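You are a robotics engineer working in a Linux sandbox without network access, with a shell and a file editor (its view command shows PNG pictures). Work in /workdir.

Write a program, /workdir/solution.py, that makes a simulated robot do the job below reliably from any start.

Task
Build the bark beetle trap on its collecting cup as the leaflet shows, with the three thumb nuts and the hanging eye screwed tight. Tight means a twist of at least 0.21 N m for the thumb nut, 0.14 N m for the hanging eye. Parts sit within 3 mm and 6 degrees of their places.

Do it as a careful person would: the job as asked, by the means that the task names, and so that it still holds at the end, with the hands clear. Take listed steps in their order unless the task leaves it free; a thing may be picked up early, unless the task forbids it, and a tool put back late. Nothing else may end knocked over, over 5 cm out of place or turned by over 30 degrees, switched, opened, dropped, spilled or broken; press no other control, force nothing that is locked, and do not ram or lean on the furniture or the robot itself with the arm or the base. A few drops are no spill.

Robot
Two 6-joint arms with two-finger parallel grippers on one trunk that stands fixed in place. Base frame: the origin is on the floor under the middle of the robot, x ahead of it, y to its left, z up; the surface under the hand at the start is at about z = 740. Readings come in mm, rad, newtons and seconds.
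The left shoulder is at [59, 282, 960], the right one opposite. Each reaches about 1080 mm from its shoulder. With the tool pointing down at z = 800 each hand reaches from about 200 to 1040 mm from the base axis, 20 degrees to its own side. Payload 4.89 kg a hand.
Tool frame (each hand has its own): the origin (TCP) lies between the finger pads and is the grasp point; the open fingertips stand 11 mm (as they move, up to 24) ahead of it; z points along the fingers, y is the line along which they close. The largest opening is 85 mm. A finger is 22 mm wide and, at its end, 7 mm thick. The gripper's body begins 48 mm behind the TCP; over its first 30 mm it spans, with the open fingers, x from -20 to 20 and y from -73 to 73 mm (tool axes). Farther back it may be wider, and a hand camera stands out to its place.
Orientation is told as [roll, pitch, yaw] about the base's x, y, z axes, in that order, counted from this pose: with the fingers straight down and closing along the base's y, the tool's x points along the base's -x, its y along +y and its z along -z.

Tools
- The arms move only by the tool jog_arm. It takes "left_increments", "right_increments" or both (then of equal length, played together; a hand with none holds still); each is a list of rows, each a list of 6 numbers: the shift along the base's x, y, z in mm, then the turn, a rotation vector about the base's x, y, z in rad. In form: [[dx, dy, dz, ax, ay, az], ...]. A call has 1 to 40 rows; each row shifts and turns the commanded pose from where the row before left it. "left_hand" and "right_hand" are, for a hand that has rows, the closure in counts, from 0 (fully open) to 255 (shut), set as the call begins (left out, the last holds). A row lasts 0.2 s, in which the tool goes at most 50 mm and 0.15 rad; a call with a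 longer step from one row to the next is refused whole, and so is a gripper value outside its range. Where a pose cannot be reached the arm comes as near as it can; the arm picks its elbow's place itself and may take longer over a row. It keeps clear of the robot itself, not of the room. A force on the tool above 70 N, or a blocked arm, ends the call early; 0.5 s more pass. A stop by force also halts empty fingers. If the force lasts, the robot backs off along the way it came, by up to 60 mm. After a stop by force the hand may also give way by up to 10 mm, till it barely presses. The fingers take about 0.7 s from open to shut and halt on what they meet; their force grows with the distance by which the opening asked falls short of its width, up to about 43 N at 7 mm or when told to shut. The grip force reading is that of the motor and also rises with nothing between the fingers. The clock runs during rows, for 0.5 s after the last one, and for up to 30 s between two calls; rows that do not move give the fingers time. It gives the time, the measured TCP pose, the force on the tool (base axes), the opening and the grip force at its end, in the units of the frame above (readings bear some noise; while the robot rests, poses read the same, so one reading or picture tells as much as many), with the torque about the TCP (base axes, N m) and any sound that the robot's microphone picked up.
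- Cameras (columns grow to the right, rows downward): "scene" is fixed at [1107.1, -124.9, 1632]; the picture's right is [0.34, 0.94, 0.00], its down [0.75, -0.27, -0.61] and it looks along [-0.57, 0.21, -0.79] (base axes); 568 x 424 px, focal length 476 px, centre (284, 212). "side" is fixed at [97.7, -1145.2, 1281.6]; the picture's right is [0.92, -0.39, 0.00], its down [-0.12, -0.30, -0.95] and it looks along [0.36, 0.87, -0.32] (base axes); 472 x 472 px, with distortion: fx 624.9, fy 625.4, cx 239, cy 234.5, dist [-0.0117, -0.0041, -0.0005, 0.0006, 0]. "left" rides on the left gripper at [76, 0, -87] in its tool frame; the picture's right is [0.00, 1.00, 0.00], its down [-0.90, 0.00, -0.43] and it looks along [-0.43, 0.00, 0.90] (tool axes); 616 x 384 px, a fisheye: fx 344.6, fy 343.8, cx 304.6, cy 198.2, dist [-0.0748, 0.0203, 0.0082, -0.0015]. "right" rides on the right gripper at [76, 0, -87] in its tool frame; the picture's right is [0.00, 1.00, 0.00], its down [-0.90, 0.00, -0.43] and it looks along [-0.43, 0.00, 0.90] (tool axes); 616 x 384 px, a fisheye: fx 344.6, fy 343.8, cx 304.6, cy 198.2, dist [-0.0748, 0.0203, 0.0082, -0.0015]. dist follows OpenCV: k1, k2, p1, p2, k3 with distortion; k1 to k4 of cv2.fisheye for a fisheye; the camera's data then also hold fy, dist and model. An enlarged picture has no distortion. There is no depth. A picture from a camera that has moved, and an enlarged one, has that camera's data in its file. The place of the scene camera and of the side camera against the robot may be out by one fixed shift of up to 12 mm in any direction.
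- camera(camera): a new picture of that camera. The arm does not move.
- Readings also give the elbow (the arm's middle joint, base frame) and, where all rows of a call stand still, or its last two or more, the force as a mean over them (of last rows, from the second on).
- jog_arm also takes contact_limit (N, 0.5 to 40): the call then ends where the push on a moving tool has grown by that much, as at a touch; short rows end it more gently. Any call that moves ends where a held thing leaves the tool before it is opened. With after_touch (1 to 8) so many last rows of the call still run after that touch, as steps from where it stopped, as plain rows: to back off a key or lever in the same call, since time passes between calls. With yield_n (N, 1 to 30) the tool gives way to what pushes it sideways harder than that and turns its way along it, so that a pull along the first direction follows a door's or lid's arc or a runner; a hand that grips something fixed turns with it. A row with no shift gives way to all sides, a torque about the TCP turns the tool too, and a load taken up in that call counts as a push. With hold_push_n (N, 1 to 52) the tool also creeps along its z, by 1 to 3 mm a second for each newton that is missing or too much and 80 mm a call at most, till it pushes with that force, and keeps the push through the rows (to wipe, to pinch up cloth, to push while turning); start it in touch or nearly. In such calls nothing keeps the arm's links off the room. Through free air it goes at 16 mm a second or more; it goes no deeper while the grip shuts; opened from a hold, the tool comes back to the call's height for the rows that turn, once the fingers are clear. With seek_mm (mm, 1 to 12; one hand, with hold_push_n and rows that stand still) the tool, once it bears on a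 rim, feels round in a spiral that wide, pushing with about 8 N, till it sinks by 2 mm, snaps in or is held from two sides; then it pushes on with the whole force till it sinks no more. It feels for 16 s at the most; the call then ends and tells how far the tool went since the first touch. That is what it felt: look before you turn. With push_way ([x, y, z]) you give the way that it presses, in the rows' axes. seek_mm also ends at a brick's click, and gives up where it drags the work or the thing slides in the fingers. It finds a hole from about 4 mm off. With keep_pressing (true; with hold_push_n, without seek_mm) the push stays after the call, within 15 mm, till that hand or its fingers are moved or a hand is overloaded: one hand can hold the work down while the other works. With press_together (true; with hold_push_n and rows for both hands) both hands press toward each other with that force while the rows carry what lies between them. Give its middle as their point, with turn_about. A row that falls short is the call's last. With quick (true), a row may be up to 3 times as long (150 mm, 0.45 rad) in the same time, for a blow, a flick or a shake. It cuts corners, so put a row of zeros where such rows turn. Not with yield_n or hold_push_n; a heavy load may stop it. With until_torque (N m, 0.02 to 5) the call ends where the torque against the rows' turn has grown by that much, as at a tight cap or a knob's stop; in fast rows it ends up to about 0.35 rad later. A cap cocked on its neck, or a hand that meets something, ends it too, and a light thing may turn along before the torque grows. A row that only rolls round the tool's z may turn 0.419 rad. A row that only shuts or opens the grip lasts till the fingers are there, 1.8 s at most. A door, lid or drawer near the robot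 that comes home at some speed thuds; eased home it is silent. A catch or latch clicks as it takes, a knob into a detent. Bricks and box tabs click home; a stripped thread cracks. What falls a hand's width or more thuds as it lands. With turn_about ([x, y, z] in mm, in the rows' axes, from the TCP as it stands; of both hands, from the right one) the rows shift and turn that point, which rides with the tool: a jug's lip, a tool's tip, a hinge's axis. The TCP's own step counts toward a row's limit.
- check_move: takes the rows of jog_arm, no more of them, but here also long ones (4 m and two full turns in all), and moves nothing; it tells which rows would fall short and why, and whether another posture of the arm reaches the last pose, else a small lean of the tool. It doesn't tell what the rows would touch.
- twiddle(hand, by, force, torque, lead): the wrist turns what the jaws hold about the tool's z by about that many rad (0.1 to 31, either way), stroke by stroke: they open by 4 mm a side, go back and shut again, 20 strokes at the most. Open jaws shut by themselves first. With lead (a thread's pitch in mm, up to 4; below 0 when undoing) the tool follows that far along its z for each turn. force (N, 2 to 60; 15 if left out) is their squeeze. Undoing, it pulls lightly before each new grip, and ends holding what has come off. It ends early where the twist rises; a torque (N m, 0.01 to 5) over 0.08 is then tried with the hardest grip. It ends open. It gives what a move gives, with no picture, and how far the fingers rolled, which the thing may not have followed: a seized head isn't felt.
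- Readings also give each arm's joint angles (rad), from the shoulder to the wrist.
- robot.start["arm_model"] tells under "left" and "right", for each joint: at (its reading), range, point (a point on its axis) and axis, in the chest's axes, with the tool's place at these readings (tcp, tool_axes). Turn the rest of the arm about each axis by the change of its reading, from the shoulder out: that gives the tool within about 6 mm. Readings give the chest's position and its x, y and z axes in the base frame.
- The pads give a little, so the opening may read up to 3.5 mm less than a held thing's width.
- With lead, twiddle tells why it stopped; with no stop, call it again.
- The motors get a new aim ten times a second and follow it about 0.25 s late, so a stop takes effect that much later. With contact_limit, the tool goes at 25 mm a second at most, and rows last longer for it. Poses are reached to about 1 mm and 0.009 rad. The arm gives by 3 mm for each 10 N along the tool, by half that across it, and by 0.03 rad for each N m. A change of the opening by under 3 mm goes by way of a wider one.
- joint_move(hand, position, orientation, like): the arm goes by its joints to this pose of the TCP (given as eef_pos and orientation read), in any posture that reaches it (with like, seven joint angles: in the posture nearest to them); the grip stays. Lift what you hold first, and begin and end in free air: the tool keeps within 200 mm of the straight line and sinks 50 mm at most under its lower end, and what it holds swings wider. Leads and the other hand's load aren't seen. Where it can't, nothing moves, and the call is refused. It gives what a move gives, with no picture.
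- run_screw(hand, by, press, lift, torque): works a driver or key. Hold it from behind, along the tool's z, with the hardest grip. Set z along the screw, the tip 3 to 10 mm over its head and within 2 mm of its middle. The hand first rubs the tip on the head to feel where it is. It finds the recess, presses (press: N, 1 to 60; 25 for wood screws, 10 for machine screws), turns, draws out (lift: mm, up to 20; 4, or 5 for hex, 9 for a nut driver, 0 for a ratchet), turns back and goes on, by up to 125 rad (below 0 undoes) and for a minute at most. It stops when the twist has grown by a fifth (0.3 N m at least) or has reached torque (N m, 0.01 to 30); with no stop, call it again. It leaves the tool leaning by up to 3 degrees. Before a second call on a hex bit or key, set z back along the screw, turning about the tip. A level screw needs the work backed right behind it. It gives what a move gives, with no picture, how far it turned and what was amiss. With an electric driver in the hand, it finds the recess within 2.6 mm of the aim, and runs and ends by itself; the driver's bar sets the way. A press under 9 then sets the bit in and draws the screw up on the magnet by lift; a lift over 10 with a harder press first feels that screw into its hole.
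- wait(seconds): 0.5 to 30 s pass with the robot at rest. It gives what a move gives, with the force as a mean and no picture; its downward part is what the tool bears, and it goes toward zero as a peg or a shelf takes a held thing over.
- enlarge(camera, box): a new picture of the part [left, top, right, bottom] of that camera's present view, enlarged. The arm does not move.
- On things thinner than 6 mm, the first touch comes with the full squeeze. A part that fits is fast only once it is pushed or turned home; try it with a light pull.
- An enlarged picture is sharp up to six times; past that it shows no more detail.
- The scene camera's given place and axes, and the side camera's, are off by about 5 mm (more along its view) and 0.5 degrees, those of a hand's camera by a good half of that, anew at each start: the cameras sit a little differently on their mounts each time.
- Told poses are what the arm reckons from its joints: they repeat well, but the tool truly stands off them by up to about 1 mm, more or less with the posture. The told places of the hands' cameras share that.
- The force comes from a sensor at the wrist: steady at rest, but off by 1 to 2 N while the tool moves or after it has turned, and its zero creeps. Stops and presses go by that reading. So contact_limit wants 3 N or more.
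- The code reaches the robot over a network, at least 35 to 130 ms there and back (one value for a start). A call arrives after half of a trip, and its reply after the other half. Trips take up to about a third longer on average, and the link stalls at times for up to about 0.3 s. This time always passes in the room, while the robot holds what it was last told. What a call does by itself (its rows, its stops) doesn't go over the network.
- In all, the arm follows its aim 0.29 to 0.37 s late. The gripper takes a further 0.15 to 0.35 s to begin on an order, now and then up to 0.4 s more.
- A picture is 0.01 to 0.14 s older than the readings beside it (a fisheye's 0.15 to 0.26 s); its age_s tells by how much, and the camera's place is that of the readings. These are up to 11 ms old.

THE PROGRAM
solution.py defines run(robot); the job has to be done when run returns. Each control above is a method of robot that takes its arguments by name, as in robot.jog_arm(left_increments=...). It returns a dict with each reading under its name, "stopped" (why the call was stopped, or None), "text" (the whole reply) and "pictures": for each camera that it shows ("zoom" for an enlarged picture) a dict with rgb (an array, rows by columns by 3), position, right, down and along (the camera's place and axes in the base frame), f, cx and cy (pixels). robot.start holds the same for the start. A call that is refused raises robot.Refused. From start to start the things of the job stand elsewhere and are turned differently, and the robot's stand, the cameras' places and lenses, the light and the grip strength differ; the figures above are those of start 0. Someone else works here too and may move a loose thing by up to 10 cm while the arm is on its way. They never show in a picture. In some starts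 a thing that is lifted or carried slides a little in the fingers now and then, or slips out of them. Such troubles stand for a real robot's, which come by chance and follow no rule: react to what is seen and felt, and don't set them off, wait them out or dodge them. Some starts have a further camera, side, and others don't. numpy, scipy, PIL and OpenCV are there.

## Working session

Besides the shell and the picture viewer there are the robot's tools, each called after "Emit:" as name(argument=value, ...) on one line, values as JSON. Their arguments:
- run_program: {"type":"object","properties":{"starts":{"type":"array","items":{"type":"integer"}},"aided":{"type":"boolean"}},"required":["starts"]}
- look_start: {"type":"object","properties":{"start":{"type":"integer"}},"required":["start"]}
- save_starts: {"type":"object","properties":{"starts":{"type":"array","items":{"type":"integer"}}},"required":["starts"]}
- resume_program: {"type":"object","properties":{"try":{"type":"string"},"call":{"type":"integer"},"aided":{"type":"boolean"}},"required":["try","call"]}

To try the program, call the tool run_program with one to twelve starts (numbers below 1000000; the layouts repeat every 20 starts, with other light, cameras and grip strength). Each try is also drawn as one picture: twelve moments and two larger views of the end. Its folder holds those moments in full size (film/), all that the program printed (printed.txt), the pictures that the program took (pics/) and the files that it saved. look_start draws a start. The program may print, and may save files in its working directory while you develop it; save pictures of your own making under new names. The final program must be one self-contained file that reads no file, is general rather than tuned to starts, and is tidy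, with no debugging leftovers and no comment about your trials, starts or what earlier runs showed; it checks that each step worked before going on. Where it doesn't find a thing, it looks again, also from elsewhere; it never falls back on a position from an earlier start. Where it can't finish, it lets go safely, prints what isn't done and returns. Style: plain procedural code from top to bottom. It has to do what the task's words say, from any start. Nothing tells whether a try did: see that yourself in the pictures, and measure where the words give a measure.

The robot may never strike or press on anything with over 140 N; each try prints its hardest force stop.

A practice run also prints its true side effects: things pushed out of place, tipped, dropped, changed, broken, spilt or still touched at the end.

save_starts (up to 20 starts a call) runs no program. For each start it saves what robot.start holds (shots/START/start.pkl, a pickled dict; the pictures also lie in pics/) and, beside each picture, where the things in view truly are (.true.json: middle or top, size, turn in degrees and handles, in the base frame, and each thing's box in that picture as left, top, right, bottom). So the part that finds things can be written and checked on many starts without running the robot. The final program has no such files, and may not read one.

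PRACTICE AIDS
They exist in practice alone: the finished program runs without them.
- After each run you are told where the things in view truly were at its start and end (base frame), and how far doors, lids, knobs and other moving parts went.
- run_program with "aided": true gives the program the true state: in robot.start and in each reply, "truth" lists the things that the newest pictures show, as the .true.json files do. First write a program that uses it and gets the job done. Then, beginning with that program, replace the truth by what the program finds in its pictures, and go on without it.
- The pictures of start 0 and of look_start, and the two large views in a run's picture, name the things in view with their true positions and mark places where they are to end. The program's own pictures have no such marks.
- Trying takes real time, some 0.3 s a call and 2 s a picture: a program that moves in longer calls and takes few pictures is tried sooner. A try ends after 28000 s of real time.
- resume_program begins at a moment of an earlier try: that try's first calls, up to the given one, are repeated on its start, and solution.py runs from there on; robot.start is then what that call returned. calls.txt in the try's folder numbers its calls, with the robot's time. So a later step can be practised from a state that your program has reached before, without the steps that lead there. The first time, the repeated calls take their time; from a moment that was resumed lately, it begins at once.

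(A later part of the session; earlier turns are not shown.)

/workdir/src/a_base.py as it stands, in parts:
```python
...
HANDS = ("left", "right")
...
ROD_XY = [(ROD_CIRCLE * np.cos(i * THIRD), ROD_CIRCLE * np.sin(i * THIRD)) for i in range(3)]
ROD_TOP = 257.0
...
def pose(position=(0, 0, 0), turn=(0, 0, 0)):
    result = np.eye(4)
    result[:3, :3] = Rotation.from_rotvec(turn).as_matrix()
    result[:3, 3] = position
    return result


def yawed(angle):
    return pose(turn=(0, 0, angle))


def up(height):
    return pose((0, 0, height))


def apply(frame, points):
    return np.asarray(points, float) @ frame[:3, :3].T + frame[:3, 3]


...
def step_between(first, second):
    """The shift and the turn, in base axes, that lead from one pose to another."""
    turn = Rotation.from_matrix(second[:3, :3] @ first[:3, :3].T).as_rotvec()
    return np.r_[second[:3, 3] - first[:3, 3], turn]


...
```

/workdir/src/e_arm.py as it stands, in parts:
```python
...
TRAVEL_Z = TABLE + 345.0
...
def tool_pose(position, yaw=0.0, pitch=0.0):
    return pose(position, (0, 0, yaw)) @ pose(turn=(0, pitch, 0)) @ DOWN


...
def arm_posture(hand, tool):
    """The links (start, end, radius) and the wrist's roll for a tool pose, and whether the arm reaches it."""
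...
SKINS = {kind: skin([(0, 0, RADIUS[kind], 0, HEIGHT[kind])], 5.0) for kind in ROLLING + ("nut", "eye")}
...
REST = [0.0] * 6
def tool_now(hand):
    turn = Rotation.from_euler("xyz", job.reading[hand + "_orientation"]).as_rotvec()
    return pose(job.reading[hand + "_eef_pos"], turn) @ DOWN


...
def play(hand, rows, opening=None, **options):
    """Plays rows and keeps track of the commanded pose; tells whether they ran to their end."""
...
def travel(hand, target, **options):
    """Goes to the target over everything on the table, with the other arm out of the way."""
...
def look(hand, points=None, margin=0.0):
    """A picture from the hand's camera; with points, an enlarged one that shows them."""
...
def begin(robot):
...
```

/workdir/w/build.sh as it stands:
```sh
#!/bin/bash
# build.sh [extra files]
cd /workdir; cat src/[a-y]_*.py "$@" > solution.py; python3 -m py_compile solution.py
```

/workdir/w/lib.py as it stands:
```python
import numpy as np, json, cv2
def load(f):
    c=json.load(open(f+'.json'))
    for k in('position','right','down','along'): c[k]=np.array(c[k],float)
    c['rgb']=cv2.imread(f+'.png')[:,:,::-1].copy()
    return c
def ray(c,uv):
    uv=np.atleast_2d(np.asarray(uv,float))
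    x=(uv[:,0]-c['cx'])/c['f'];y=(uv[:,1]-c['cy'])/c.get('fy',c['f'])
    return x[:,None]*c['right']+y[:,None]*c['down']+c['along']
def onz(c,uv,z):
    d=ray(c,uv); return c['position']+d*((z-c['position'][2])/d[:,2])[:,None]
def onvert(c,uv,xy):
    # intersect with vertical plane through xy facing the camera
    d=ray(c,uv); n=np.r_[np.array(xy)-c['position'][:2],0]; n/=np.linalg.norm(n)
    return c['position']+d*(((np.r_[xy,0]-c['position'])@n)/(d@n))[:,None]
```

```bash
cd /workdir && cat src/c_vision.py src/d_survey.py
```

```text
# ---------------------------------------------------------------- measuring in pictures

def fingertip(opening):
    """How far the fingertips stand ahead of the TCP."""
    return np.sqrt(57.0 ** 2 - (opening / 2 - 5.0) ** 2) - 32.0


def make_view(picture, hand, tool, opening):
    told = np.eye(4)
    told[:3] = np.column_stack([picture[key] for key in ("right", "down", "along", "position")])
    return SimpleNamespace(lens=picture, rgb=picture["rgb"], hand=hand, told=told, tool=tool,
                           opening=opening, fields={})


def camera_of(view):
    return view.told @ job.mount_error[view.hand]


def pixels(lens, points):
    """Where points, given in the camera's frame, fall in its picture."""
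    x, y, z = np.atleast_2d(points).T
    if lens.get("model") == "fisheye":
        radius = np.hypot(x, y) + 1e-9
        angle = np.arctan2(radius, z)
        scale = angle * np.polyval([*lens["dist"][::-1], 1.0], np.minimum(angle, 1.3) ** 2) / radius
    else:
        scale = 1 / np.maximum(z, 1.0)
    return np.c_[lens["cx"] + lens["f"] * x * scale, lens["cy"] + lens.get("fy", lens["f"]) * y * scale] - 0.5


def project(view, points):
    return pixels(view.lens, apply(inverse(camera_of(view)), points))


def in_sight(view, points):
    """Which points lie inside the picture and are not behind a finger."""
    spots = project(view, points)
    seen = np.all((spots > 3) & (spots < np.array(view.rgb.shape[1::-1]) - 4), axis=1)
    to_tool = inverse(view.tool)
    start = apply(to_tool, points)
    rays = apply(to_tool, camera_of(view)[:3, 3]) - start + 1e-9
    half, tip = view.opening / 2, fingertip(view.opening)
    for sign in (-1, 1):
        for box in ([(-12, sign * (half + 0.3), tip - 38), (12, sign * (half + 13), tip + 1)],
                    [(-20, sign * half, -90), (20, sign * (half + 40), tip - 38)]):
            cuts = np.sort((np.array(box)[:, None] - start) / rays, axis=0)
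            seen &= np.maximum(cuts[0].max(1), 0) > cuts[1].min(1)
    return seen


def edges_in_view(view, form, frame, spacing, screens=()):
    """The visible edge points (in the form's frame), their pixels and their normals in the picture."""
    eye = camera_of(view)[:3, 3]
    points, directions = outline(form, apply(inverse(frame), eye), spacing)
    placed = apply(frame, points)
    seen = in_sight(view, placed)
    for other, other_frame in screens:
        seen &= ~hidden_by(other, apply(inverse(other_frame), placed), apply(inverse(other_frame), eye))
    spots = project(view, placed)
    along = unit(project(view, apply(frame, points + 0.1 * directions)) - spots)
    return points[seen], spots[seen], np.c_[-along[:, 1], along[:, 0]][seen]


def pixels_per_mm(view, point):
    camera = camera_of(view)
    spots = project(view, [point, point + camera[:3, 0], point + camera[:3, 1]])
    return float(np.linalg.norm(spots[1:] - spots[0], axis=1).mean())


def gradients(rgb, blur):
    smooth = cv2.GaussianBlur(rgb.astype(np.float32), (0, 0), blur)
    return cv2.Sobel(smooth, cv2.CV_32F, 1, 0) / 8, cv2.Sobel(smooth, cv2.CV_32F, 0, 1) / 8


def direction_field(rgb, floor=7.0):
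    """The edge normal at each pixel as cosine and sine of twice its angle; short where the edge is faint."""
    gx, gy = gradients(rgb, 0.7)
    xx, yy, xy = (gx * gx).sum(2), (gy * gy).sum(2), (gx * gy).sum(2)
    return np.dstack([xx - yy, 2 * xy]) / (xx + yy + floor ** 2)[..., None]


def edge_response(field, offsets, normals):
    """At each pixel, how well the field agrees with edges at these offsets from it."""
    size = int(np.abs(offsets).max()) + 2
    kernel = np.zeros((2 * size + 1, 2 * size + 1, 2), np.float32)
    cols, rows = (np.rint(offsets).astype(int) + size).T
    doubled = np.c_[normals[:, 0] ** 2 - normals[:, 1] ** 2, 2 * normals[:, 0] * normals[:, 1]]
    np.add.at(kernel, (rows, cols), doubled / len(offsets))
    return sum(cv2.filter2D(field[..., i], -1, kernel[..., i], borderType=cv2.BORDER_CONSTANT) for i in (0, 1))


def search(view, form, guesses, reach, grain=0.6, screens=()):
    """Slides each guessed pose level by up to reach; gives the best score and its pose."""
    best = (0.0, guesses[0])
    for guess in guesses:
        points, spots, normals = edges_in_view(view, form, guess, 2.0, screens)
        if len(points) < 10:
            continue
        middle = apply(guess, points.mean(0))
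        scale = pixels_per_mm(view, middle)
        shrink = max(1, int(round(scale * grain)))
        if shrink not in view.fields:
            small = cv2.resize(view.rgb, None, fx=1 / shrink, fy=1 / shrink, interpolation=cv2.INTER_AREA)
            view.fields[shrink] = direction_field(small)
        spots = (spots + 0.5) / shrink - 0.5
        anchor = np.rint(spots.mean(0)).astype(int)
        margin = int(np.abs(spots - anchor).max() + 1.3 * reach * scale / shrink) + 3
        low = np.maximum(anchor - margin, 0)
        window = view.fields[shrink][low[1]:anchor[1] + margin, low[0]:anchor[0] + margin]
        response = edge_response(window, spots - anchor, normals)
        rows, cols = np.indices(response.shape)
        slopes = (project(view, middle + np.eye(3)[:2]) - project(view, middle)) / shrink
        shifts = (np.dstack([cols, rows]) + low - anchor) @ np.linalg.inv(slopes)
        response[np.linalg.norm(shifts, axis=2) > reach] = -1
        peak = np.unravel_index(response.argmax(), response.shape)
        if response[peak] > best[0]:
            best = (float(response[peak]), pose((*shifts[peak], 0)) @ guess)
    return best


def match_edges(view, form, frame, span, screens=()):
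    """For each edge point of the form, the nearest clear edge of the picture within span mm of it."""
    points, spots, normals = edges_in_view(view, form, frame, 0.7, screens)
    if len(points) == 0:
        return SimpleNamespace(view=view, points=points, spots=spots, normals=normals, scale=1.0, expected=1)
    scale = pixels_per_mm(view, apply(frame, points.mean(0)))
    if "gradients" not in view.fields:
        view.fields["gradients"] = gradients(view.rgb, 1.0)
    width = max(2.5, span * scale)
    offsets = np.arange(-np.ceil(width) - 0.5, np.ceil(width) + 0.6, 0.5)
    samples = (spots[:, None] + offsets[:, None] * normals[:, None]).astype(np.float32)
    gx, gy = (cv2.remap(g, samples, None, cv2.INTER_CUBIC) for g in view.fields["gradients"])
    nx, ny = normals[:, 0, None, None], normals[:, 1, None, None]
    across = np.linalg.norm(gx * nx + gy * ny, axis=2)
    along = np.linalg.norm(gy * nx - gx * ny, axis=2)
    before, here, after = across[:, :-2], across[:, 1:-1], across[:, 2:]
    is_edge = (here >= before) & (here > after) & (here > 2.0) & (here > 1.5 * along[:, 1:-1])
    merit = is_edge * here / (here + 8.0) * np.exp(-(offsets[1:-1] / width) ** 2)
    pick = (np.arange(len(points)), merit.argmax(1))
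    fine = 0.25 * (before - after)[pick] / np.minimum((before + after - 2 * here)[pick], -1e-6)
    spots = spots + (offsets[1:-1][pick[1]] + fine)[:, None] * normals
    found = merit[pick] > 0
    return SimpleNamespace(view=view, points=points[found], spots=spots[found], normals=normals[found],
                           scale=scale, expected=len(points))


def misfit(match, frame):
    """The distances in mm between the form's edges and those matched to them."""
    return ((project(match.view, apply(frame, match.points)) - match.spots) * match.normals).sum(1) / match.scale


def softened(errors, tolerance):
    """Errors in units of the tolerance, with those far beyond it counting little."""
    return errors / np.sqrt(tolerance ** 2 + 0.25 * errors ** 2)


def fit(views, form, frame, freedom, screens=(), spans=(1.6, 0.8, 0.4)):
    """Fits the form to the pictures' edges. Freedom is how far it may shift along and turn about the base's
    axes. Gives the pose and the share of the edges that are where the form has them."""
    start, freedom, values = frame, np.array(freedom, float), np.zeros(6)
    for span in spans:
        matches = [match_edges(view, form, frame, span, screens) for view in views]

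        def errors(values):
            trial = stepped(start, values * freedom)
            return np.concatenate([0.5 * softened(misfit(m, trial), span / 4) for m in matches] + [values])

        values = least_squares(errors, values, method="lm", diff_step=None, max_nfev=100).x
        frame = stepped(start, values * freedom)
    agreeing = sum((np.abs(misfit(m, frame)) < max(0.35, 1 / m.scale)).sum() for m in matches)
    return frame, agreeing / max(30, sum(m.expected for m in matches))


# ---------------------------------------------------------------- finding the parts on the table

MAP_CORNER = np.array([250.0, -580.0])
MAP_CELL = 1.25
MAP_SIZE = (680, 1024)
COUNT = {"cup": 1, "roof": 1, "funnel": 3, "sieve": 1, "holder": 1, "short": 6, "long": 3, "vial": 1,
         "nut": 3, "eye": 1}
LARGE = ("cup", "roof", "funnel", "sieve", "holder")
ROLLING = ("short", "long", "vial")
SMALL = ROLLING + ("nut", "eye")
SYMMETRY = {"cup": THIRD, "roof": THIRD, "funnel": THIRD, "holder": THIRD, "eye": np.pi}
LOW = 7
EDGE_LEVEL = {"cup": 56, "roof": LOW, "funnel": 56, "sieve": LOW, "holder": LOW, "short": 42, "long": 56,
              "vial": 42, "nut": 20, "eye": 20}
# The least and the greatest red, green and blue of a part, as shares of its strongest colour.
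TINT = {"short": ((0.82, 0.85, 0.72), (1, 1, 1)), "long": ((0.97, 0.3, 0), (1, 0.93, 0.72)),
        "vial": ((0.97, 0, 0), (1, 0.92, 0.6)), "nut": ((0.85, 0.62, 0), (1, 1, 0.75)),
        "eye": ((0.68, 0.7, 0.55), (1, 1, 1)), "funnel": ((0, 0, 0), (1, 1, 1)),
        "cup": ((0.7, 0.6, 0.35), (1, 1, 1)), "sieve": ((0.7, 0.75, 0.65), (1, 1, 1)),
        "roof": ((0, 0.97, 0), (0.9, 1, 0.95)), "holder": ((0, 0, 0), (1, 1, 1))}


def map_points(cells, z):
    cells = np.asarray(cells, float).reshape(-1, 2)
    return np.c_[MAP_CORNER + MAP_CELL * cells, np.full(len(cells), z)]


def map_cells(points):
    cells = np.rint((np.asarray(points)[..., :2] - MAP_CORNER) / MAP_CELL).astype(int)
    return tuple(np.clip(cells, 0, np.array(MAP_SIZE) - 1).T)


def top_view(views, z):
    """The views merged on the level z, steep and sharp ones counting most: colours and edge directions."""
    coarse = (MAP_SIZE[0] // 8, MAP_SIZE[1] // 8)
    points = map_points(np.indices(coarse).transpose(1, 2, 0) * 8 + 3.5, z)
    total = np.full((*MAP_SIZE, 6), 1e-6, np.float32)
    for view in views:
        steep = in_sight(view, points) * unit(camera_of(view)[:3, 3] - points)[:, 2] ** 10
        steep = cv2.erode(steep.reshape(coarse).astype(np.float32), np.ones((3, 3)))
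        steep = np.maximum(steep - 0.03, 0) * (view.lens["f"] / 350) ** 2
        left, top, width, height = cv2.boundingRect(np.uint8(steep > 0))
        if width:
            part, size = np.s_[top:top + height, left:left + width], (8 * width, 8 * height)
            spots = cv2.resize(project(view, points).reshape(*coarse, 2).astype(np.float32)[part], size)
            flat = cv2.remap(view.rgb, spots, None, cv2.INTER_LINEAR, borderMode=cv2.BORDER_REPLICATE)
            layers = np.dstack([flat, direction_field(flat), np.ones(size[::-1], np.float32)])
            total[8 * top:8 * (top + height), 8 * left:8 * (left + width)] += (
                layers * cv2.resize(steep[part], size)[..., None])
    total /= total[..., 5:] + 1e-3
    return SimpleNamespace(colour=total[..., :3], field=total[..., 3:5])


def resting_poses(kind, lying, xy, floor, angle_step):
    """The poses that a part can have, standing or lying with its middle over xy."""
    if lying:
        rest = up(RADIUS[kind]) @ pose(turn=(0, np.pi / 2, 0)) @ up(-HEIGHT[kind] / 2)
        angles = np.arange(0, np.pi, angle_step)
    else:
        rest, angles = np.eye(4), np.arange(0, SYMMETRY.get(kind, angle_step), angle_step)
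    return [pose((*xy, floor), (0, 0, angle)) @ rest for angle in angles]


def middle_of(part):
    return apply(part.frame, (0, 0, HEIGHT[part.kind] / 2))


def floor_at(point):
    return TABLE + TRAY_FLOOR * job.trays[map_cells(point)]


def likely_spots(field, kind, lying, level):
    """Where the top view's edges look like the part's edges at that level, the likeliest first."""
    if kind == "eye":
        # Bright metal has no steady outline, but it shows edges in all directions at once.
        response = 4 * (cv2.GaussianBlur(np.linalg.norm(field, axis=2), (0, 0), 6)
                        - np.linalg.norm(cv2.GaussianBlur(field, (0, 0), 6), axis=2))
    else:
        response = np.zeros(MAP_SIZE, np.float32)
        angle_step = 0.06 if kind == "holder" else np.pi / 14 if lying else np.pi
        for frame in resting_poses(kind, lying, (0, 0), 0, angle_step):
            points, directions = outline(SHAPES[kind], apply(inverse(frame), (0, 0, 2000)), 1.0)
            points, directions = apply(frame, points), directions @ frame[:3, :3].T
            keep = (np.abs(points[:, 2] - level) < 10) & (np.abs(directions[:, 2]) < 0.9)
            normals = unit(np.c_[directions[keep, 0], -directions[keep, 1]])
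            response = np.maximum(response, edge_response(field, points[keep, 1::-1] / MAP_CELL, normals))
    peaks = np.argwhere((response == cv2.dilate(response, np.ones((15, 15)))) & (response > 0.15))
    return map_points(peaks[np.argsort(-response[tuple(peaks.T)])], 0)[:, :2]


def tint_of(view, form, frame):
    """The middle colour inside the form's outline, as shares of its strongest channel."""
    mask = np.zeros(view.rgb.shape[:2], np.uint8)
    spots = edges_in_view(view, form, frame, 2.0)[1]
    if len(spots) < 3:
        return np.ones(3)
    cv2.fillConvexPoly(mask, cv2.convexHull(np.int32(np.rint(0.85 * spots + 0.15 * spots.mean(0)))), 1)
    colour = np.median(view.rgb[mask > 0], axis=0) + 1.0
    return colour / colour.max()


def tint_agreement(kind, tint):
    return float(np.exp(-np.sum((tint - np.clip(tint, *TINT[kind])) ** 2) / 0.1 ** 2))


def judge(views, kind, lying, xy):
    """Scores a part at a spot by its whole outline and its colour in the best views."""
    middle = np.array([*xy, TABLE + HEIGHT[kind] / 2])
    around = middle + min(RADIUS[kind] + 10, 45) * np.array([(1, 0, 0), (-1, 0, 0), (0, 1, 0), (0, -1, 0)])
    ranked = sorted(((unit(camera_of(view)[:3, 3] - middle)[2] ** 5 * view.lens["f"], view) for view in views),
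                    key=lambda pair: -pair[0])
    guesses = resting_poses(kind, lying, xy, floor_at(xy), 0.03 if kind in LARGE else np.pi / 20)
    weights, scores, tints = [], [], []
    for weight, view in ranked:
        if len(scores) < 4 and max(scores, default=1) > 0.3 and in_sight(view, around).all():
            score, frame = search(view, SHAPES[kind], guesses, 3.0 if scores else 14.0 if kind == "eye" else 6.0)
            guesses = guesses if scores else [frame]
            weights.append(weight)
            scores.append(score)
            tints.append(tint_of(view, SHAPES[kind], frame))
    score = np.average(scores, weights=weights) * tint_agreement(kind, np.median(tints, axis=0)) if scores else 0.0
    return SimpleNamespace(kind=kind, frame=guesses[0], lying=lying, score=score, tints=tints)


def find_trays(colour):
    blue = (colour[..., 2] > 1.18 * colour[..., 0]) & (colour[..., 2] > 0.97 * colour[..., 1]) & (colour[..., 2] > 70)
    blue = cv2.morphologyEx(np.uint8(blue), cv2.MORPH_OPEN, np.ones((5, 5)))
    trays = np.zeros(MAP_SIZE, np.uint8)
    for contour in cv2.findContours(blue, cv2.RETR_EXTERNAL, cv2.CHAIN_APPROX_SIMPLE)[0]:
        if cv2.contourArea(contour) * MAP_CELL ** 2 > 15000:
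            cv2.fillConvexPoly(trays, np.int32(cv2.boxPoints(cv2.minAreaRect(contour))), 1)
    return trays


def find_wood(colour):
    return (colour[..., 0] > 1.3 * colour[..., 2]) & (colour[..., 0] > 1.1 * colour[..., 1])


def find_leaflet(low):
    """The pose of the leaflet's lower edge: a long line with the bare table before it and print behind it."""
    wood = np.float32(find_wood(low.colour))
    printed = (1 - wood) * (1 - job.trays) * np.minimum(8 * cv2.blur(np.linalg.norm(low.field, axis=2), (25, 25)), 1)
    wood, printed = (cv2.resize(layer, None, fx=0.25, fy=0.25, interpolation=cv2.INTER_AREA) for layer in (wood, printed))
    x, y = (np.indices((91, 91)) - 45) * 4 * MAP_CELL
    best = (0.3, None)
    for angle in np.arange(-0.8, 0.8, 0.025):
        ahead, aside = x * np.cos(angle) + y * np.sin(angle), y * np.cos(angle) - x * np.sin(angle)
        before, behind = (np.float32((abs(aside) < 205) & (abs(ahead - at) < abs(at))) for at in (-8, 15))
        response = cv2.filter2D(wood, -1, before / before.sum()) * cv2.filter2D(printed, -1, behind / behind.sum())
        if response.max() > best[0]:
            cell = np.array(np.unravel_index(response.argmax(), response.shape)) * 4 + 1.5
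            best = (response.max(), pose(map_points(cell, TABLE)[0], (0, 0, angle)))
    return best[1]


def taken(xy, parts, leaflet):
    """Whether the spot belongs to one of the parts or to the leaflet."""
    if leaflet is not None:
        ahead, aside, _ = apply(inverse(leaflet), (*xy, TABLE))
        if ahead > 0 and abs(aside) < 215 + ahead / 2:
            return True
    for part in parts:
        core = {"cup": 60, "funnel": 45, "holder": 20, "roof": 84, "sieve": 44}.get(part.kind, RADIUS[part.kind] + 7)
        axis = apply(part.frame, [(0, 0, share * HEIGHT[part.kind]) for share in (0.2, 0.5, 0.8)])
        lugs = apply(part.frame, np.c_[ROD_XY, np.zeros(3)])
        if (np.linalg.norm(axis[:, :2] - xy, axis=1).min() < core
                or part.kind in LARGE and part.kind in SYMMETRY and np.linalg.norm(lugs[:, :2] - xy, axis=1).min() < 16):
            return True
    return False


def recognise(views, kinds, known):
    """The loose parts of these kinds that the views show, apart from the known ones. Also maps the table."""
    tops = {level: top_view(views, TABLE + level) for level in {LOW} | {EDGE_LEVEL[kind] for kind in kinds}}
    job.trays = find_trays(tops[LOW].colour)
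    job.wood = find_wood(tops[LOW].colour)
    job.clutter = np.linalg.norm(tops[LOW].field, axis=2)
    leaflet = find_leaflet(tops[LOW])
    if leaflet is not None:
        job.leaflet = apply(leaflet, [(0.45 * z, y, z) for z in range(10, 280, 15) for y in range(-225, 226, 15)])
    found = []
    for group in (LARGE, SMALL):
        candidates = []
        for kind in (kind for kind in group if kind in kinds):
            for lying in (False, True)[:1 + (kind in ROLLING)]:
                level = LOW if lying else EDGE_LEVEL[kind]
                spots = likely_spots(tops[level].field, kind, lying, level)[:150]
                spots = [xy for xy in spots if not taken(xy, known + found, leaflet)]
                spare = 2 if kind in LARGE else 5 if lying else 25
                candidates += [judge(views, kind, lying, xy) for xy in spots[:COUNT[kind] + spare]]
        job.candidates = candidates
        for part in sorted(candidates, key=lambda part: -part.score):
            wanted = sum(other.kind == part.kind for other in known + found) < COUNT[part.kind]
            if wanted and part.score > 0.36 and not taken(middle_of(part)[:2], found, None):
                found.append(part)
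    return found
```

```bash
cd /workdir && cat src/e_arm.py w/x.py w/off.py w/det.py w/mont.py
```

```text
# ---------------------------------------------------------------- the arms' reach and room

DOWN = np.diag([-1.0, 1.0, -1.0, 1.0])
TRAVEL_Z = TABLE + 345.0
UPPER_ARM, FOREARM = 425.0, 392.0


def tool_pose(position, yaw=0.0, pitch=0.0):
    return pose(position, (0, 0, yaw)) @ pose(turn=(0, pitch, 0)) @ DOWN


def at_height(frame, z):
    return up(z - frame[2, 3]) @ frame


def arm_posture(hand, tool):
    """The links (start, end, radius) and the wrist's roll for a tool pose, and whether the arm reaches it."""
    axis = tool[:3, 2]
    wrist = tool[:3, 3] - 242.0 * axis
    span = wrist - job.base[hand]
    heading = np.arctan2(span[1], span[0]) + SIDE[hand] * np.arcsin(min(1.0, 134.0 / np.hypot(*span[:2])))
    ahead = np.array([np.cos(heading), np.sin(heading), 0.0])
    left = np.array([-ahead[1], ahead[0], 0.0])
    forward = unit(np.cross(axis, left))
    knuckle = wrist - 100.0 * forward
    forearm_end = knuckle + SIDE[hand] * 127.0 * left
    out, rise = (forearm_end - job.base[hand]) @ ahead, forearm_end[2] - job.base[hand][2]
    stretch = np.hypot(out, rise)
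    cosine = (stretch ** 2 + FOREARM ** 2 - UPPER_ARM ** 2) / (2 * stretch * FOREARM)
    slope = np.arctan2(rise, out) - np.arccos(np.clip(cosine, -1, 1))
    elbow = forearm_end - FOREARM * (np.cos(slope) * ahead + (0, 0, np.sin(slope)))
    roll = np.arctan2(tool[:3, 1] @ forward, -tool[:3, 0] @ forward)
    links = [(wrist + 10 * forward, knuckle - 10 * forward, 42.0), (knuckle, forearm_end + SIDE[hand] * 20 * left, 42.0),
             (forearm_end, elbow, 42.0)]
    return SimpleNamespace(links=links, roll=roll, reaches=170 < out and stretch < 806 and abs(roll) < 2.9)


def reachable(hand, tool):
    """Whether the arm reaches the pose, coming straight down from its travel height."""
    return all(arm_posture(hand, frame).reaches for frame in (tool, at_height(tool, max(TRAVEL_Z, tool[2, 3]))))


def clearance(hand, tool, opening, points):
    """The least distance from the hand and the arm to the points."""
    half, tip = opening / 2, fingertip(opening)
    boxes = [((-11, half, tip - 38), (11, half + 7, tip)), ((-8, half, tip - 38), (8, half + 13, tip - 6)),
             ((-18, half, -48), (18, half + 32, tip - 38)), ((-18, half, -48), (18, min(half + 48, 73), tip - 55)),
             ((-20, 0, -95), (20, 73, -47)), ((65, 0, -115), (99, 15, -77)), ((0, 0, -123), (70, 6, -95)),
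             ((-56, 0, -120), (0, 15, -77))]
    local = apply(inverse(tool), points)
    local[:, 1] = np.abs(local[:, 1])
    local = local[np.abs(local[:, :2]).max(1) < 130]
    gaps = [np.linalg.norm(local - np.clip(local, low, high), axis=1) for low, high in boxes]
    gaps.append(np.hypot(np.maximum(np.hypot(local[:, 0], local[:, 1]) - 41, 0), np.maximum(local[:, 2] + 94, 0)))
    high = points[points[:, 2] > tool[2, 3] + 40]
    for start, end, radius in arm_posture(hand, tool).links:
        share = np.clip((high - start) @ (end - start) / ((end - start) ** 2).sum(), 0, 1)
        gaps.append(np.linalg.norm(high - start - np.outer(share, end - start), axis=1) - radius)
    return float(np.concatenate(gaps).min(initial=30.0))


def skin(drums, spacing=7.0):
    """Points on the walls of drums (x, y, r, bottom, top)."""
    points = []
    for x, y, radius, bottom, top in drums:
        angles = np.linspace(0, 2 * np.pi, max(6, int(2 * np.pi * radius / spacing)), endpoint=False)
        for z in np.arange(top, bottom - 0.1, -1.5 * spacing):
            points.append(np.c_[x + radius * np.cos(angles), y + radius * np.sin(angles), z + 0 * angles])
    return np.vstack(points)


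SKINS = {kind: skin([(0, 0, RADIUS[kind], 0, HEIGHT[kind])], 5.0) for kind in ROLLING + ("nut", "eye")}
SKINS.update(
    cup=skin(SHAPES["cup"].solids + [(x, y, 3.0, ROD_TOP, ROD_TOP) for x, y in ROD_XY] + [(0, 0, 46.3, 20, 60)]),
    funnel=skin([(0, 0, 54.2, 42, 56)] + [(x, y, 10.5, 52, 52) for x, y in ROD_XY]),
    holder=skin([(0, 0, 14.6, 0, 22)] + [(x, y, 10.5, PLATE, PLATE) for x, y in ROD_XY]),
    roof=skin([(0, 0, 84, 3, 3), (0, 0, 12.8, 16, STUD_TOP)]),
    sieve=skin([(0, 0, 44, 4, 4), (0, 0, 7, 4, 24)]))


def obstacles(ignored=None):
    return np.vstack([job.leaflet] + [apply(part.frame, SKINS[part.kind])
                                      for part in job.parts + job.fitted if part is not ignored])


# ---------------------------------------------------------------- moving

REST = [0.0] * 6


def tool_now(hand):
    turn = Rotation.from_euler("xyz", job.reading[hand + "_orientation"]).as_rotvec()
    return pose(job.reading[hand + "_eef_pos"], turn) @ DOWN


def closure(opening):
    return int(np.clip(round(255 * (1 - opening / 85.0)), 0, 255))


def rows_to(hand, target, stride):
    """Rows from the commanded pose to the target that roll the wrist the way its joint allows."""
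    start = job.aim[hand]
    roll = arm_posture(hand, target).roll - arm_posture(hand, start).roll
    swing = step_between(start, target @ yawed(-roll))
    count = int(max(np.linalg.norm(swing[:3]) / stride, (np.linalg.norm(swing[3:]) + abs(roll)) / 0.145)) + 1
    shares = np.cumsum([0, 0.3, 0.7] + [1] * (count - 2) + [0.7, 0.3] if count > 2 else [0] + [1] * count) / count
    poses = [stepped(start, share * swing) @ yawed(share * roll) for share in shares]
    return [step_between(a, b).tolist() for a, b in zip(poses, poses[1:])]


def play(hand, rows, opening=None, **options):
    """Plays rows and keeps track of the commanded pose; tells whether they ran to their end."""
    if opening is not None:
        options[hand + "_hand"] = closure(opening)
    for first in range(0, len(rows), 40):
        poses = [job.aim[hand]]
        for row in rows[first:first + 40]:
            poses += [stepped(poses[-1], share * np.array(row)) for share in np.linspace(0.1, 1, 10)]
        job.reading = job.robot.jog_arm(**{hand + "_increments": rows[first:first + 40]}, **options)
        now = tool_now(hand)
        misses = [np.linalg.norm((frame - now)[:3] * (70, 70, 70, 1)) for frame in poses]
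        if job.reading["stopped"] or misses[-1] > 5:
            job.aim[hand] = poses[np.argmin(misses)] if min(misses) < 2 else now
            return False
        job.aim[hand] = poses[-1]
    return True


def move(hand, target, stride=45.0, **options):
    if not play(hand, rows_to(hand, target, stride) + [REST], **options):
        raise Unfinished(f"the {hand} arm did not get where it was sent ({job.reading['stopped']})")


def feel_towards(hand, target, limit=6.0, stride=5.0):
    """Moves slowly and stops at a touch; tells whether the way was free."""
    return play(hand, rows_to(hand, target, stride) + [REST], contact_limit=limit)


def set_fingers(hand, opening):
    play(hand, [REST], opening=opening)
    return job.reading[hand + "_opening"]


def rise(hand):
    if job.aim[hand][2, 3] < TRAVEL_Z - 2:
        move(hand, at_height(job.aim[hand], TRAVEL_Z), 35.0)


def park(hand):
    rest = tool_pose((470, SIDE[hand] * 500, TRAVEL_Z + 15))
    if apart(job.aim[hand], rest) > 5:
        rise(hand)
        move(hand, rest)


def travel(hand, target, **options):
    """Goes to the target over everything on the table, with the other arm out of the way."""
    other = HANDS[1 - HANDS.index(hand)]
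    if SIDE[hand] * (target[1, 3] - job.aim[other][1, 3]) < 450:
        park(other)
    above = at_height(target, max(TRAVEL_Z, target[2, 3]))
    rise(hand)
    move(hand, above, **options)
    if target[2, 3] < above[2, 3] - 0.5:
        move(hand, target, 35.0)


def look(hand, points=None, margin=0.0):
    """A picture from the hand's camera; with points, an enlarged one that shows them."""
    tool, opening = tool_now(hand), job.reading[hand + "_opening"]
    if points is None:
        return make_view(job.robot.camera(camera=hand)["pictures"][hand], hand, tool, opening)
    lens = job.robot.start["pictures"][hand]
    local = apply(inverse(tool @ job.mount[hand] @ job.mount_error[hand]), points)
    spots = np.vstack([pixels(lens, local + (shift, shift, 0)) for shift in (-margin, margin)])
    size = np.array(lens["rgb"].shape[1::-1])
    half = np.minimum(max(np.ptp(spots, axis=0).max() / 2, size[0] / 12), size / 2)
    middle = np.clip((spots.min(0) + spots.max(0)) / 2, half, size - half)
    box = [int(value) for value in (*(middle - half), *(middle + half))]
    return make_view(job.robot.enlarge(camera=hand, box=box)["pictures"]["zoom"], hand, tool, opening)


def begin(robot):
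    start = robot.start
    job.robot, job.reading = robot, start
    job.aim = {hand: tool_now(hand) for hand in HANDS}
    job.base = {hand: np.add(start["chest position"], start["arm_model"][hand]["point"][0]) for hand in HANDS}
    job.mount = {hand: inverse(job.aim[hand]) @ make_view(start["pictures"][hand], hand, None, 0).told
                 for hand in HANDS}
    job.mount_error = {hand: np.eye(4) for hand in HANDS}
    job.parts, job.fitted, job.leaflet = [], [], np.zeros((0, 3))


def survey_views(shift):
    """Flies both hands over the table and takes a whole and an enlarged picture at each stop."""
    views = []
    for hand in HANDS:
        rise(hand)
    stops = [(490, 0, 0.25), (650, 0, 0.22), (770, 0, -0.05), (770, 240, -0.05), (650, 240, 0.22), (490, 240, 0.25)]
    for x, y, pitch in stops:
        targets = {hand: tool_pose((x + shift[0], y + shift[1] - 105 + SIDE[hand] * 240, TRAVEL_Z), 0, pitch)
                   for hand in HANDS}
        for hand in sorted(HANDS, key=lambda hand: SIDE[hand] * (job.aim[hand] - targets[hand])[1, 3]):
            move(hand, targets[hand], opening=85)
        for hand in HANDS:
            views += [look(hand), look(hand, apply(targets[hand], [(-10, 0, 300)]), 140)]
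    return views


import pickle
def run(robot):
    begin(robot)
    views=survey_views((0,0))
    pickle.dump([(v.lens,v.hand,v.tool,v.opening) for v in views],open('survey.pkl','wb'))
import sys,glob,json,time; sys.path.insert(0,'/workdir/w')
from lib import load
exec(''.join(open(f).read() for f in sorted(glob.glob('/workdir/src/[a-y]_*.py'))))
np.set_printoptions(precision=2,suppress=True,linewidth=200)
job.mount_error={h:np.eye(4) for h in HANDS}
MOUNT=np.eye(4); MOUNT[:3]=np.array([[0,1,0],[-.9025,0,-.4306],[-.4306,0,.9025],[76.9,0,-86.8]]).T
def lview(f,hand=None,opening=85):
    p=load(f); hand=hand or f.split('_')[-1]
    v=make_view(p,hand,np.eye(4),opening); v.tool=v.told@inverse(MOUNT); return v
ALLT=json.load(open('/workdir/w/allt.json'))
exec(open('/workdir/w/off.py').read())
import pickle,re
ims=[]
for d in sys.argv[1:]:
    s=int(re.search(r'start(\d+)',d)[1])%20
    t0=time.time()
    views=[make_view(*a) for a in pickle.load(open(d+'/survey.pkl','rb'))]
    parts=recognise(views,list(COUNT),[])
    o=f'{d[-12:]} {time.time()-t0:.0f}s '
    for kind in COUNT:
        P=[p for p in parts if p.kind==kind]
        o+=f'\n  {kind}' if kind in SMALL else f' {kind}'
        if len(P)<COUNT[kind]: o+=' MISSING'
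        for c in P:
            m=middle_of(c)
            t=min(ALLT[str(s)],key=lambda t:np.linalg.norm(t['centre'][:2]-m[:2])); dd=np.linalg.norm(t['centre'][:2]-m[:2])
            ok=kind in t['name'] and dd<(25 if kind in LARGE else 8) if kind not in('nut','eye','roof') else dd>15
            o+=f" {c.score:.2f}"+'L'*c.lying+('' if ok else f'WRONG({m[0]:.0f},{m[1]:.0f})')
        if kind in SMALL:
            if P: T=np.array([np.median(c.tints,axis=0) for c in P]); o+=f' tint{T.min(0)}{T.max(0)}'
            C=sorted([c for c in job.candidates if c.kind==kind and all(apart(c.frame,p.frame)>15 for p in P)],key=lambda c:-c.score)
            o+=' | '+' '.join(f"{c.score:.2f}"+'L'*c.lying+('(taken)' if taken(middle_of(c)[:2],parts,None) else '(%.0f,%.0f)'%tuple(middle_of(c)[:2])) for c in C[:2])
    print(o)
    im=np.uint8(top_view(views,760).colour[...,::-1]).copy()
    im[cv2.Canny(job.trays*255,50,100)>0]=(255,0,255)
    if len(job.leaflet): im[map_cells(job.leaflet)]=(0,0,255); cv2.line(im,*[tuple(int(x) for x in map_cells(job.leaflet[i])[::-1]) for i in(0,30)],(0,0,255),2)
    for p in parts: im[map_cells(apply(p.frame,SKINS[p.kind]))]=(255,255,0)
    im=im[::-1,::-1].copy()
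    for p in parts:
        r,c=map_cells(middle_of(p)); cv2.putText(im,p.kind,(int(MAP_SIZE[1]-c+10),int(MAP_SIZE[0]-r)),0,.6,(0,255,255),1)
    ims.append(cv2.resize(im,None,fx=.6,fy=.6,interpolation=cv2.INTER_AREA))
while len(ims)%3: ims.append(ims[0]*0)
cv2.imwrite('w/a.png',np.vstack([np.hstack(ims[i:i+3]) for i in range(0,len(ims),3)]))
import sys,cv2,numpy as np
# mont.py out cols scale rot files...
out,cols,sc,rot=sys.argv[1],int(sys.argv[2]),float(sys.argv[3]),int(sys.argv[4])
ims=[]
for f in sys.argv[5:]:
    im=cv2.imread(f)
    if rot: im=im[::-1,::-1].copy()
    im=cv2.resize(im,None,fx=sc,fy=sc,interpolation=cv2.INTER_AREA if sc<1 else cv2.INTER_CUBIC)
    cv2.putText(im,f.split('/')[-1][:-4],(3,14),0,0.45,(0,255,255),1)
    ims.append(im)
H=max(i.shape[0] for i in ims);W=max(i.shape[1] for i in ims)
ims=[cv2.copyMakeBorder(i,0,H-i.shape[0],0,W-i.shape[1],0) for i in ims]
while len(ims)%cols: ims.append(ims[0]*0)
cv2.imwrite(out,np.vstack([np.hstack(ims[i:i+cols]) for i in range(0,len(ims),cols)]))
```

```bash
cd /workdir && cat w/head.py w/lib.py; ls runs runs/004_start0/pics; python3 w/det.py runs/008_start{6,12,14}
```

```text
import numpy as np, pickle, cv2
from scipy.spatial.transform import Rotation as Rot
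R0=np.diag([-1.,1,-1])
S={}
def pose(r,h):
    return np.array(r[h+'_eef_pos']), Rot.from_euler('xyz',r[h+'_orientation']).as_matrix()@R0
def go(h,p,rpy,**kw):
    p0,Ra=pose(S['r'],h)
    Rb=Rot.from_euler('xyz',rpy).as_matrix()@R0
    w=Rot.from_matrix(Rb@Ra.T).as_rotvec(); d=np.array(p)-p0
    n=int(max(np.linalg.norm(d)/45,np.linalg.norm(w)/0.14))+1
    S['r']=S['robot'].jog_arm(**{h+'_increments':[list(np.r_[d,w]/n)]*n+[[0]*6]*2},**kw)
    r=S['r']
    print(h,[round(float(x),1) for x in p],rpy,'->',r[h+'_eef_pos'],r[h+'_orientation'],r[h+'_ft_force'],r[h+'_opening'],r['stopped'])
    return r
def project(c,P):
    P=np.atleast_2d(np.asarray(P,float))-np.array(c['position'])
    x,y,z=P@np.array(c['right']),P@np.array(c['down']),P@np.array(c['along'])
    if c.get('model')=='fisheye':
        r=np.hypot(x,y)+1e-12; t=np.arctan2(r,z); k=c['dist']
        s=t*(1+k[0]*t**2+k[1]*t**4+k[2]*t**6+k[3]*t**8)/r
    else: s=1/z
    return np.c_[c['cx']+c['f']*x*s,c['cy']+c.get('fy',c['f'])*y*s]
def handcam(h):
    c=dict(S['robot'].start['pictures'][h])
    if h not in('left','right'): return c
    p0,Ra=pose(S['robot'].start,h); p,Rb=pose(S['r'],h); M=Rb@Ra.T
    c['position']=p+M@(c['position']-p0)
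    for k in('right','down','along'): c[k]=M@c[k]
    return c
def zoom(h,P,span):
    c=handcam(h); u,v=project(c,P)[0]; s=c['f']*span/2/np.linalg.norm(np.array(P)-c['position'])
    H,W=c['rgb'].shape[:2]
    b=[int(max(0,u-s)),int(max(0,v-s)),int(min(W,u+s)),int(min(H,v+s))]
    try:
        r=S['robot'].enlarge(camera=h,box=b); print('zoom',P,b,r['text'][:60])
        return r['pictures']['zoom']
    except S['robot'].Refused as e: print('refused',b,e)
def view(h,P,dist,pitch,yaw=0):
    R=Rot.from_euler('xyz',[0,pitch,yaw]).as_matrix()@R0
    cam=np.array(P)-dist*(R@np.array([-0.33,0,0.944]))
    return go(h,list(np.round(cam-R@np.array([76,0,-87]))),[0,pitch,yaw])
import numpy as np, json, cv2
def load(f):
    c=json.load(open(f+'.json'))
    for k in('position','right','down','along'): c[k]=np.array(c[k],float)
    c['rgb']=cv2.imread(f+'.png')[:,:,::-1].copy()
    return c
def ray(c,uv):
    uv=np.atleast_2d(np.asarray(uv,float))
    x=(uv[:,0]-c['cx'])/c['f'];y=(uv[:,1]-c['cy'])/c.get('fy',c['f'])
    return x[:,None]*c['right']+y[:,None]*c['down']+c['along']
def onz(c,uv,z):
    d=ray(c,uv); return c['position']+d*((z-c['position'][2])/d[:,2])[:,None]
def onvert(c,uv,xy):
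    # intersect with vertical plane through xy facing the camera
    d=ray(c,uv); n=np.r_[np.array(xy)-c['position'][:2],0]; n/=np.linalg.norm(n)
    return c['position']+d*(((np.r_[xy,0]-c['position'])@n)/(d@n))[:,None]
runs:
002_start0
003_start0
004_start0
005_start0
006_start0
007_start0
007_start1
007_start2
007_start3
007_start4
007_start5
007_start6
007_start7
007_start8
007_start9
008_start12
008_start14
008_start15
008_start16
008_start17
008_start6

runs/004_start0/pics:
000_left.json
000_left.png
000_right.json
000_right.png
000_scene.json
000_scene.png
000_side.json
000_side.png
001_zoom.json
001_zoom.png
002_zoom.json
002_zoom.png
003_zoom.json
003_zoom.png
004_zoom.json
004_zoom.png
005_zoom.json
005_zoom.png
006_zoom.json
006_zoom.png
008_zoom.json
008_zoom.png
011_zoom.json
011_zoom.png
013_zoom.json
013_zoom.png
015_zoom.json
015_zoom.png
018_zoom.json
018_zoom.png
020_zoom.json
020_zoom.png
022_zoom.json
022_zoom.png
023_right.json
023_right.png
027_zoom.json
027_zoom.png
029_zoom.json
029_zoom.png
032_zoom.json
032_zoom.png
034_zoom.json
034_zoom.png
038_zoom.json
038_zoom.png
040_zoom.json
040_zoom.png
042_zoom.json
042_zoom.png
045_zoom.json
045_zoom.png
047_zoom.json
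047_zoom.png
051_zoom.json
051_zoom.png
052_zoom.json
052_zoom.png
054_zoom.json
054_zoom.png
s/008_start6 52s  cup 0.60 roof 0.81 funnel 0.81 0.78 0.71 sieve 0.69 holder 0.74
  short 0.85 0.82 0.79 0.79 0.76 0.72 tint[0.99 0.94 0.83][1.   1.   0.99] | 0.71(taken) 0.43L(857,-446)
  long 0.86 0.79 0.74 tint[1.   0.68 0.41][1.   0.88 0.66] | 0.42(taken) 0.36(taken)
  vial 0.73 tint[1.   0.57 0.5 ][1.   0.57 0.5 ] | 0.50(taken) 0.44(taken)
  nut 0.81 0.73 0.71 tint[1.   0.75 0.24][1.   0.78 0.26] | 0.36(taken) 0.35(taken)
  eye 0.42 tint[1.   0.83 0.6 ][1.   0.83 0.6 ] | 0.44(taken) 0.41(403,318)
/008_start12 52s  cup MISSING roof 0.78 funnel 0.66WRONG(559,12) 0.64 0.58 sieve 0.76 holder 0.75
  short 0.96 0.94 0.91 0.90 0.87 0.85 tint[0.99 0.93 0.82][1.   1.   0.94] | 0.43L(647,574) 0.30L(850,608)
  long 0.89 0.85 0.82 tint[1.   0.48 0.18][1.   0.54 0.3 ] | 0.36L(850,638) 0.33L(850,613)
  vial 0.83 tint[1.   0.28 0.22][1.   0.28 0.22] | 0.64(taken) 0.45(taken)
  nut 0.84 0.66 0.63 tint[1.   0.76 0.24][1.   0.78 0.26] | 0.37(520,76) 0.33(taken)
  eye 0.59 tint[0.99 1.   1.  ][0.99 1.   1.  ] | 0.38(taken) 0.37(420,-114)
/008_start14 45s  cup 0.58 roof 0.81 funnel 0.70 0.68 0.67 sieve 0.74 holder 0.78
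  short 0.79 0.79 0.78 0.76 0.67 0.49 tint[0.95 0.83 0.68][1.   1.   0.99] | 0.34L(915,-455) 0.31(1031,396)
  long 0.87 0.82 0.60 tint[1.   0.53 0.25][1.   0.65 0.39] | 0.62(taken) 0.58(taken)
  vial 0.78 tint[1.   0.36 0.29][1.   0.36 0.29] | 0.46(taken) 0.45(taken)
  nut 0.80 0.72 0.63 tint[1.   0.75 0.23][1.   0.76 0.25] | 0.36(903,652) 0.32(843,683)
  eye 0.54 tint[1.   0.89 0.79][1.   0.89 0.79] | 0.43(538,223) 0.42(547,-82)
```

View /workdir/start0/pics/000_scene.png

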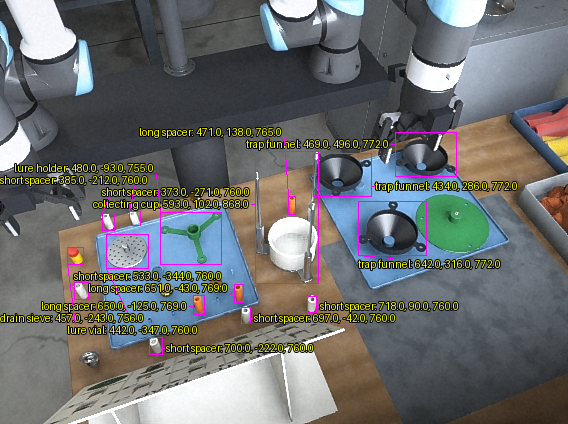

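View /workdir/w/a.png

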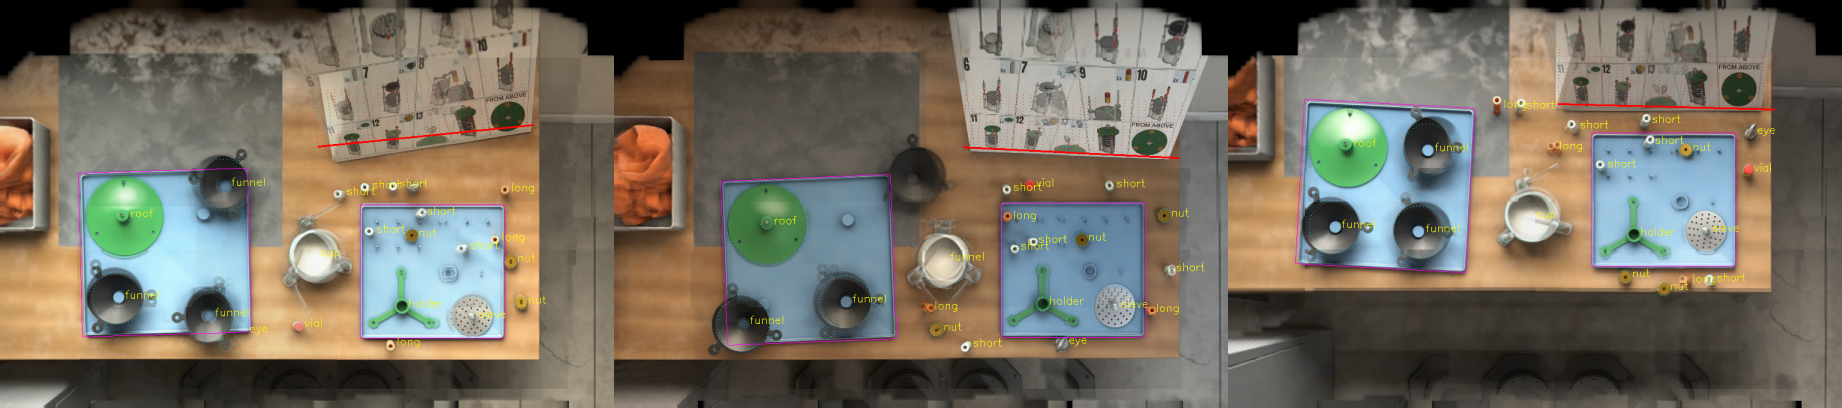

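```bash
cd /workdir && python3 w/mont.py w/b.png 6 0.42 0 runs/004_start0/pics/0{08,11,13,15,18,20,22,27,29,32,34,38,40,42,45,47,51,54}_zoom.png
```

```text
(no output)
```

View /workdir/w/b.png

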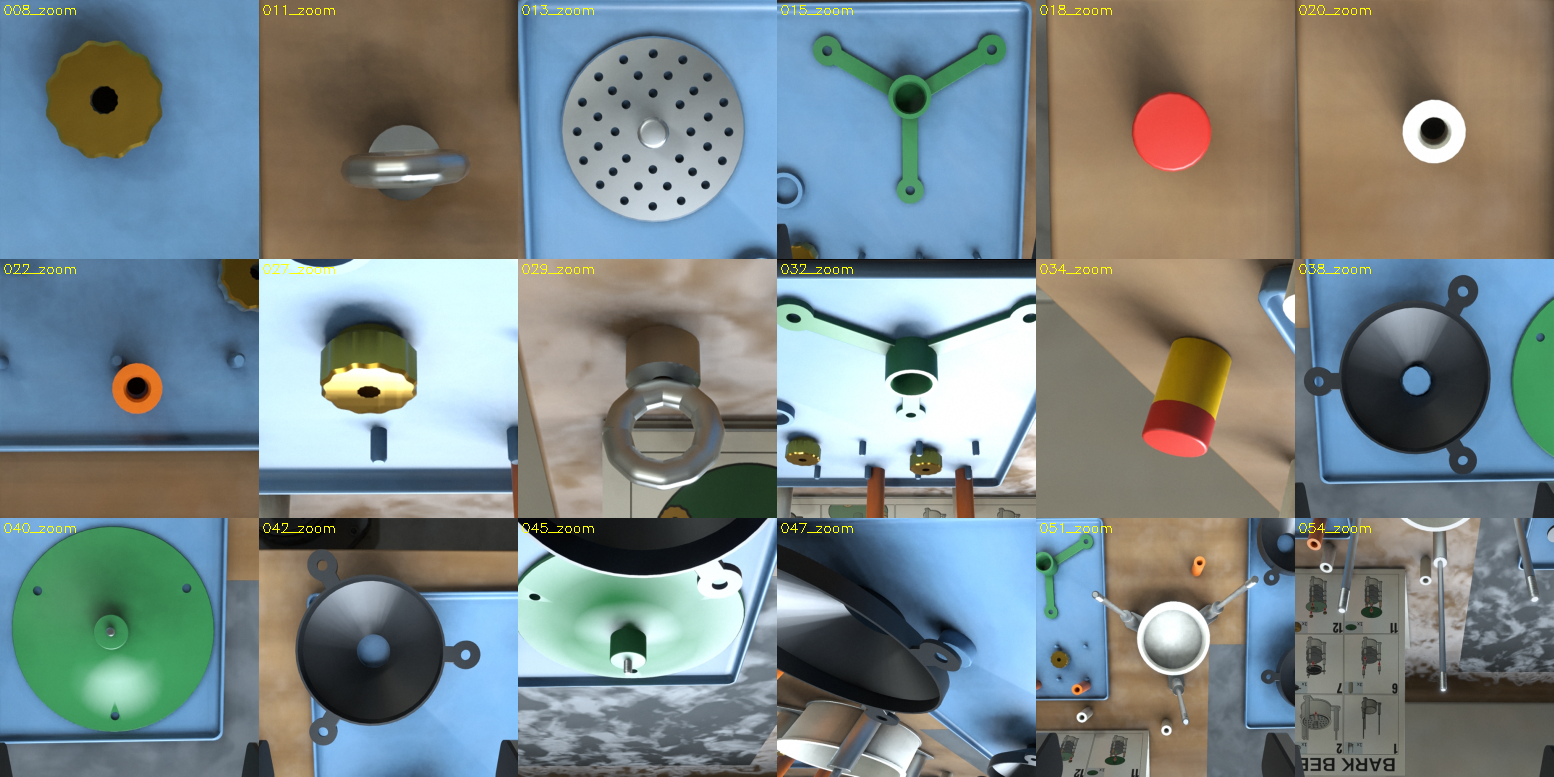

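```bash
cd /workdir && cat > w/x.py <<'E'
import pickle
def keep(views,name):
    pickle.dump([(v.lens,v.hand,v.tool,v.opening) for v in views],open(name+'.pkl','wb'))
def run(robot):
    begin(robot)
    cup=pose((575,100,740),(0,0,0.087))
    pts=apply(cup,SKINS['cup'])
    for hand in HANDS:
        views=[]
        base=tool_pose((575,100,TRAVEL_Z))
        base=base@yawed(-arm_posture(hand,base).roll)
        for roll,z,tilt in [(-2.36,0,0),(-.79,0,0),(.79,0,0),(2.36,0,0),(2.36,80,0),(-.79,80,0),(0,0,.35),(0,0,-.35),(1.57,0,.35)]:
            t=up(z)@base@yawed(roll)@up(120)@pose(turn=(0,tilt,0))@up(-120)
            travel(hand,t)
            play(hand,[REST])
            print(step_between(t,tool_now(hand)).round(3))
            views.append(look(hand,pts,8))
        tip=apply(cup,(*ROD_XY[0],ROD_TOP))
        for roll in (0,1.57):
            travel(hand,pose((*(tip[:2]-(575,100)),-30))@base@yawed(roll))
            views.append(look(hand,[tip],20))
        keep(views,hand)
E
bash w/build.sh w/x.py
```

```text
(no output)
```

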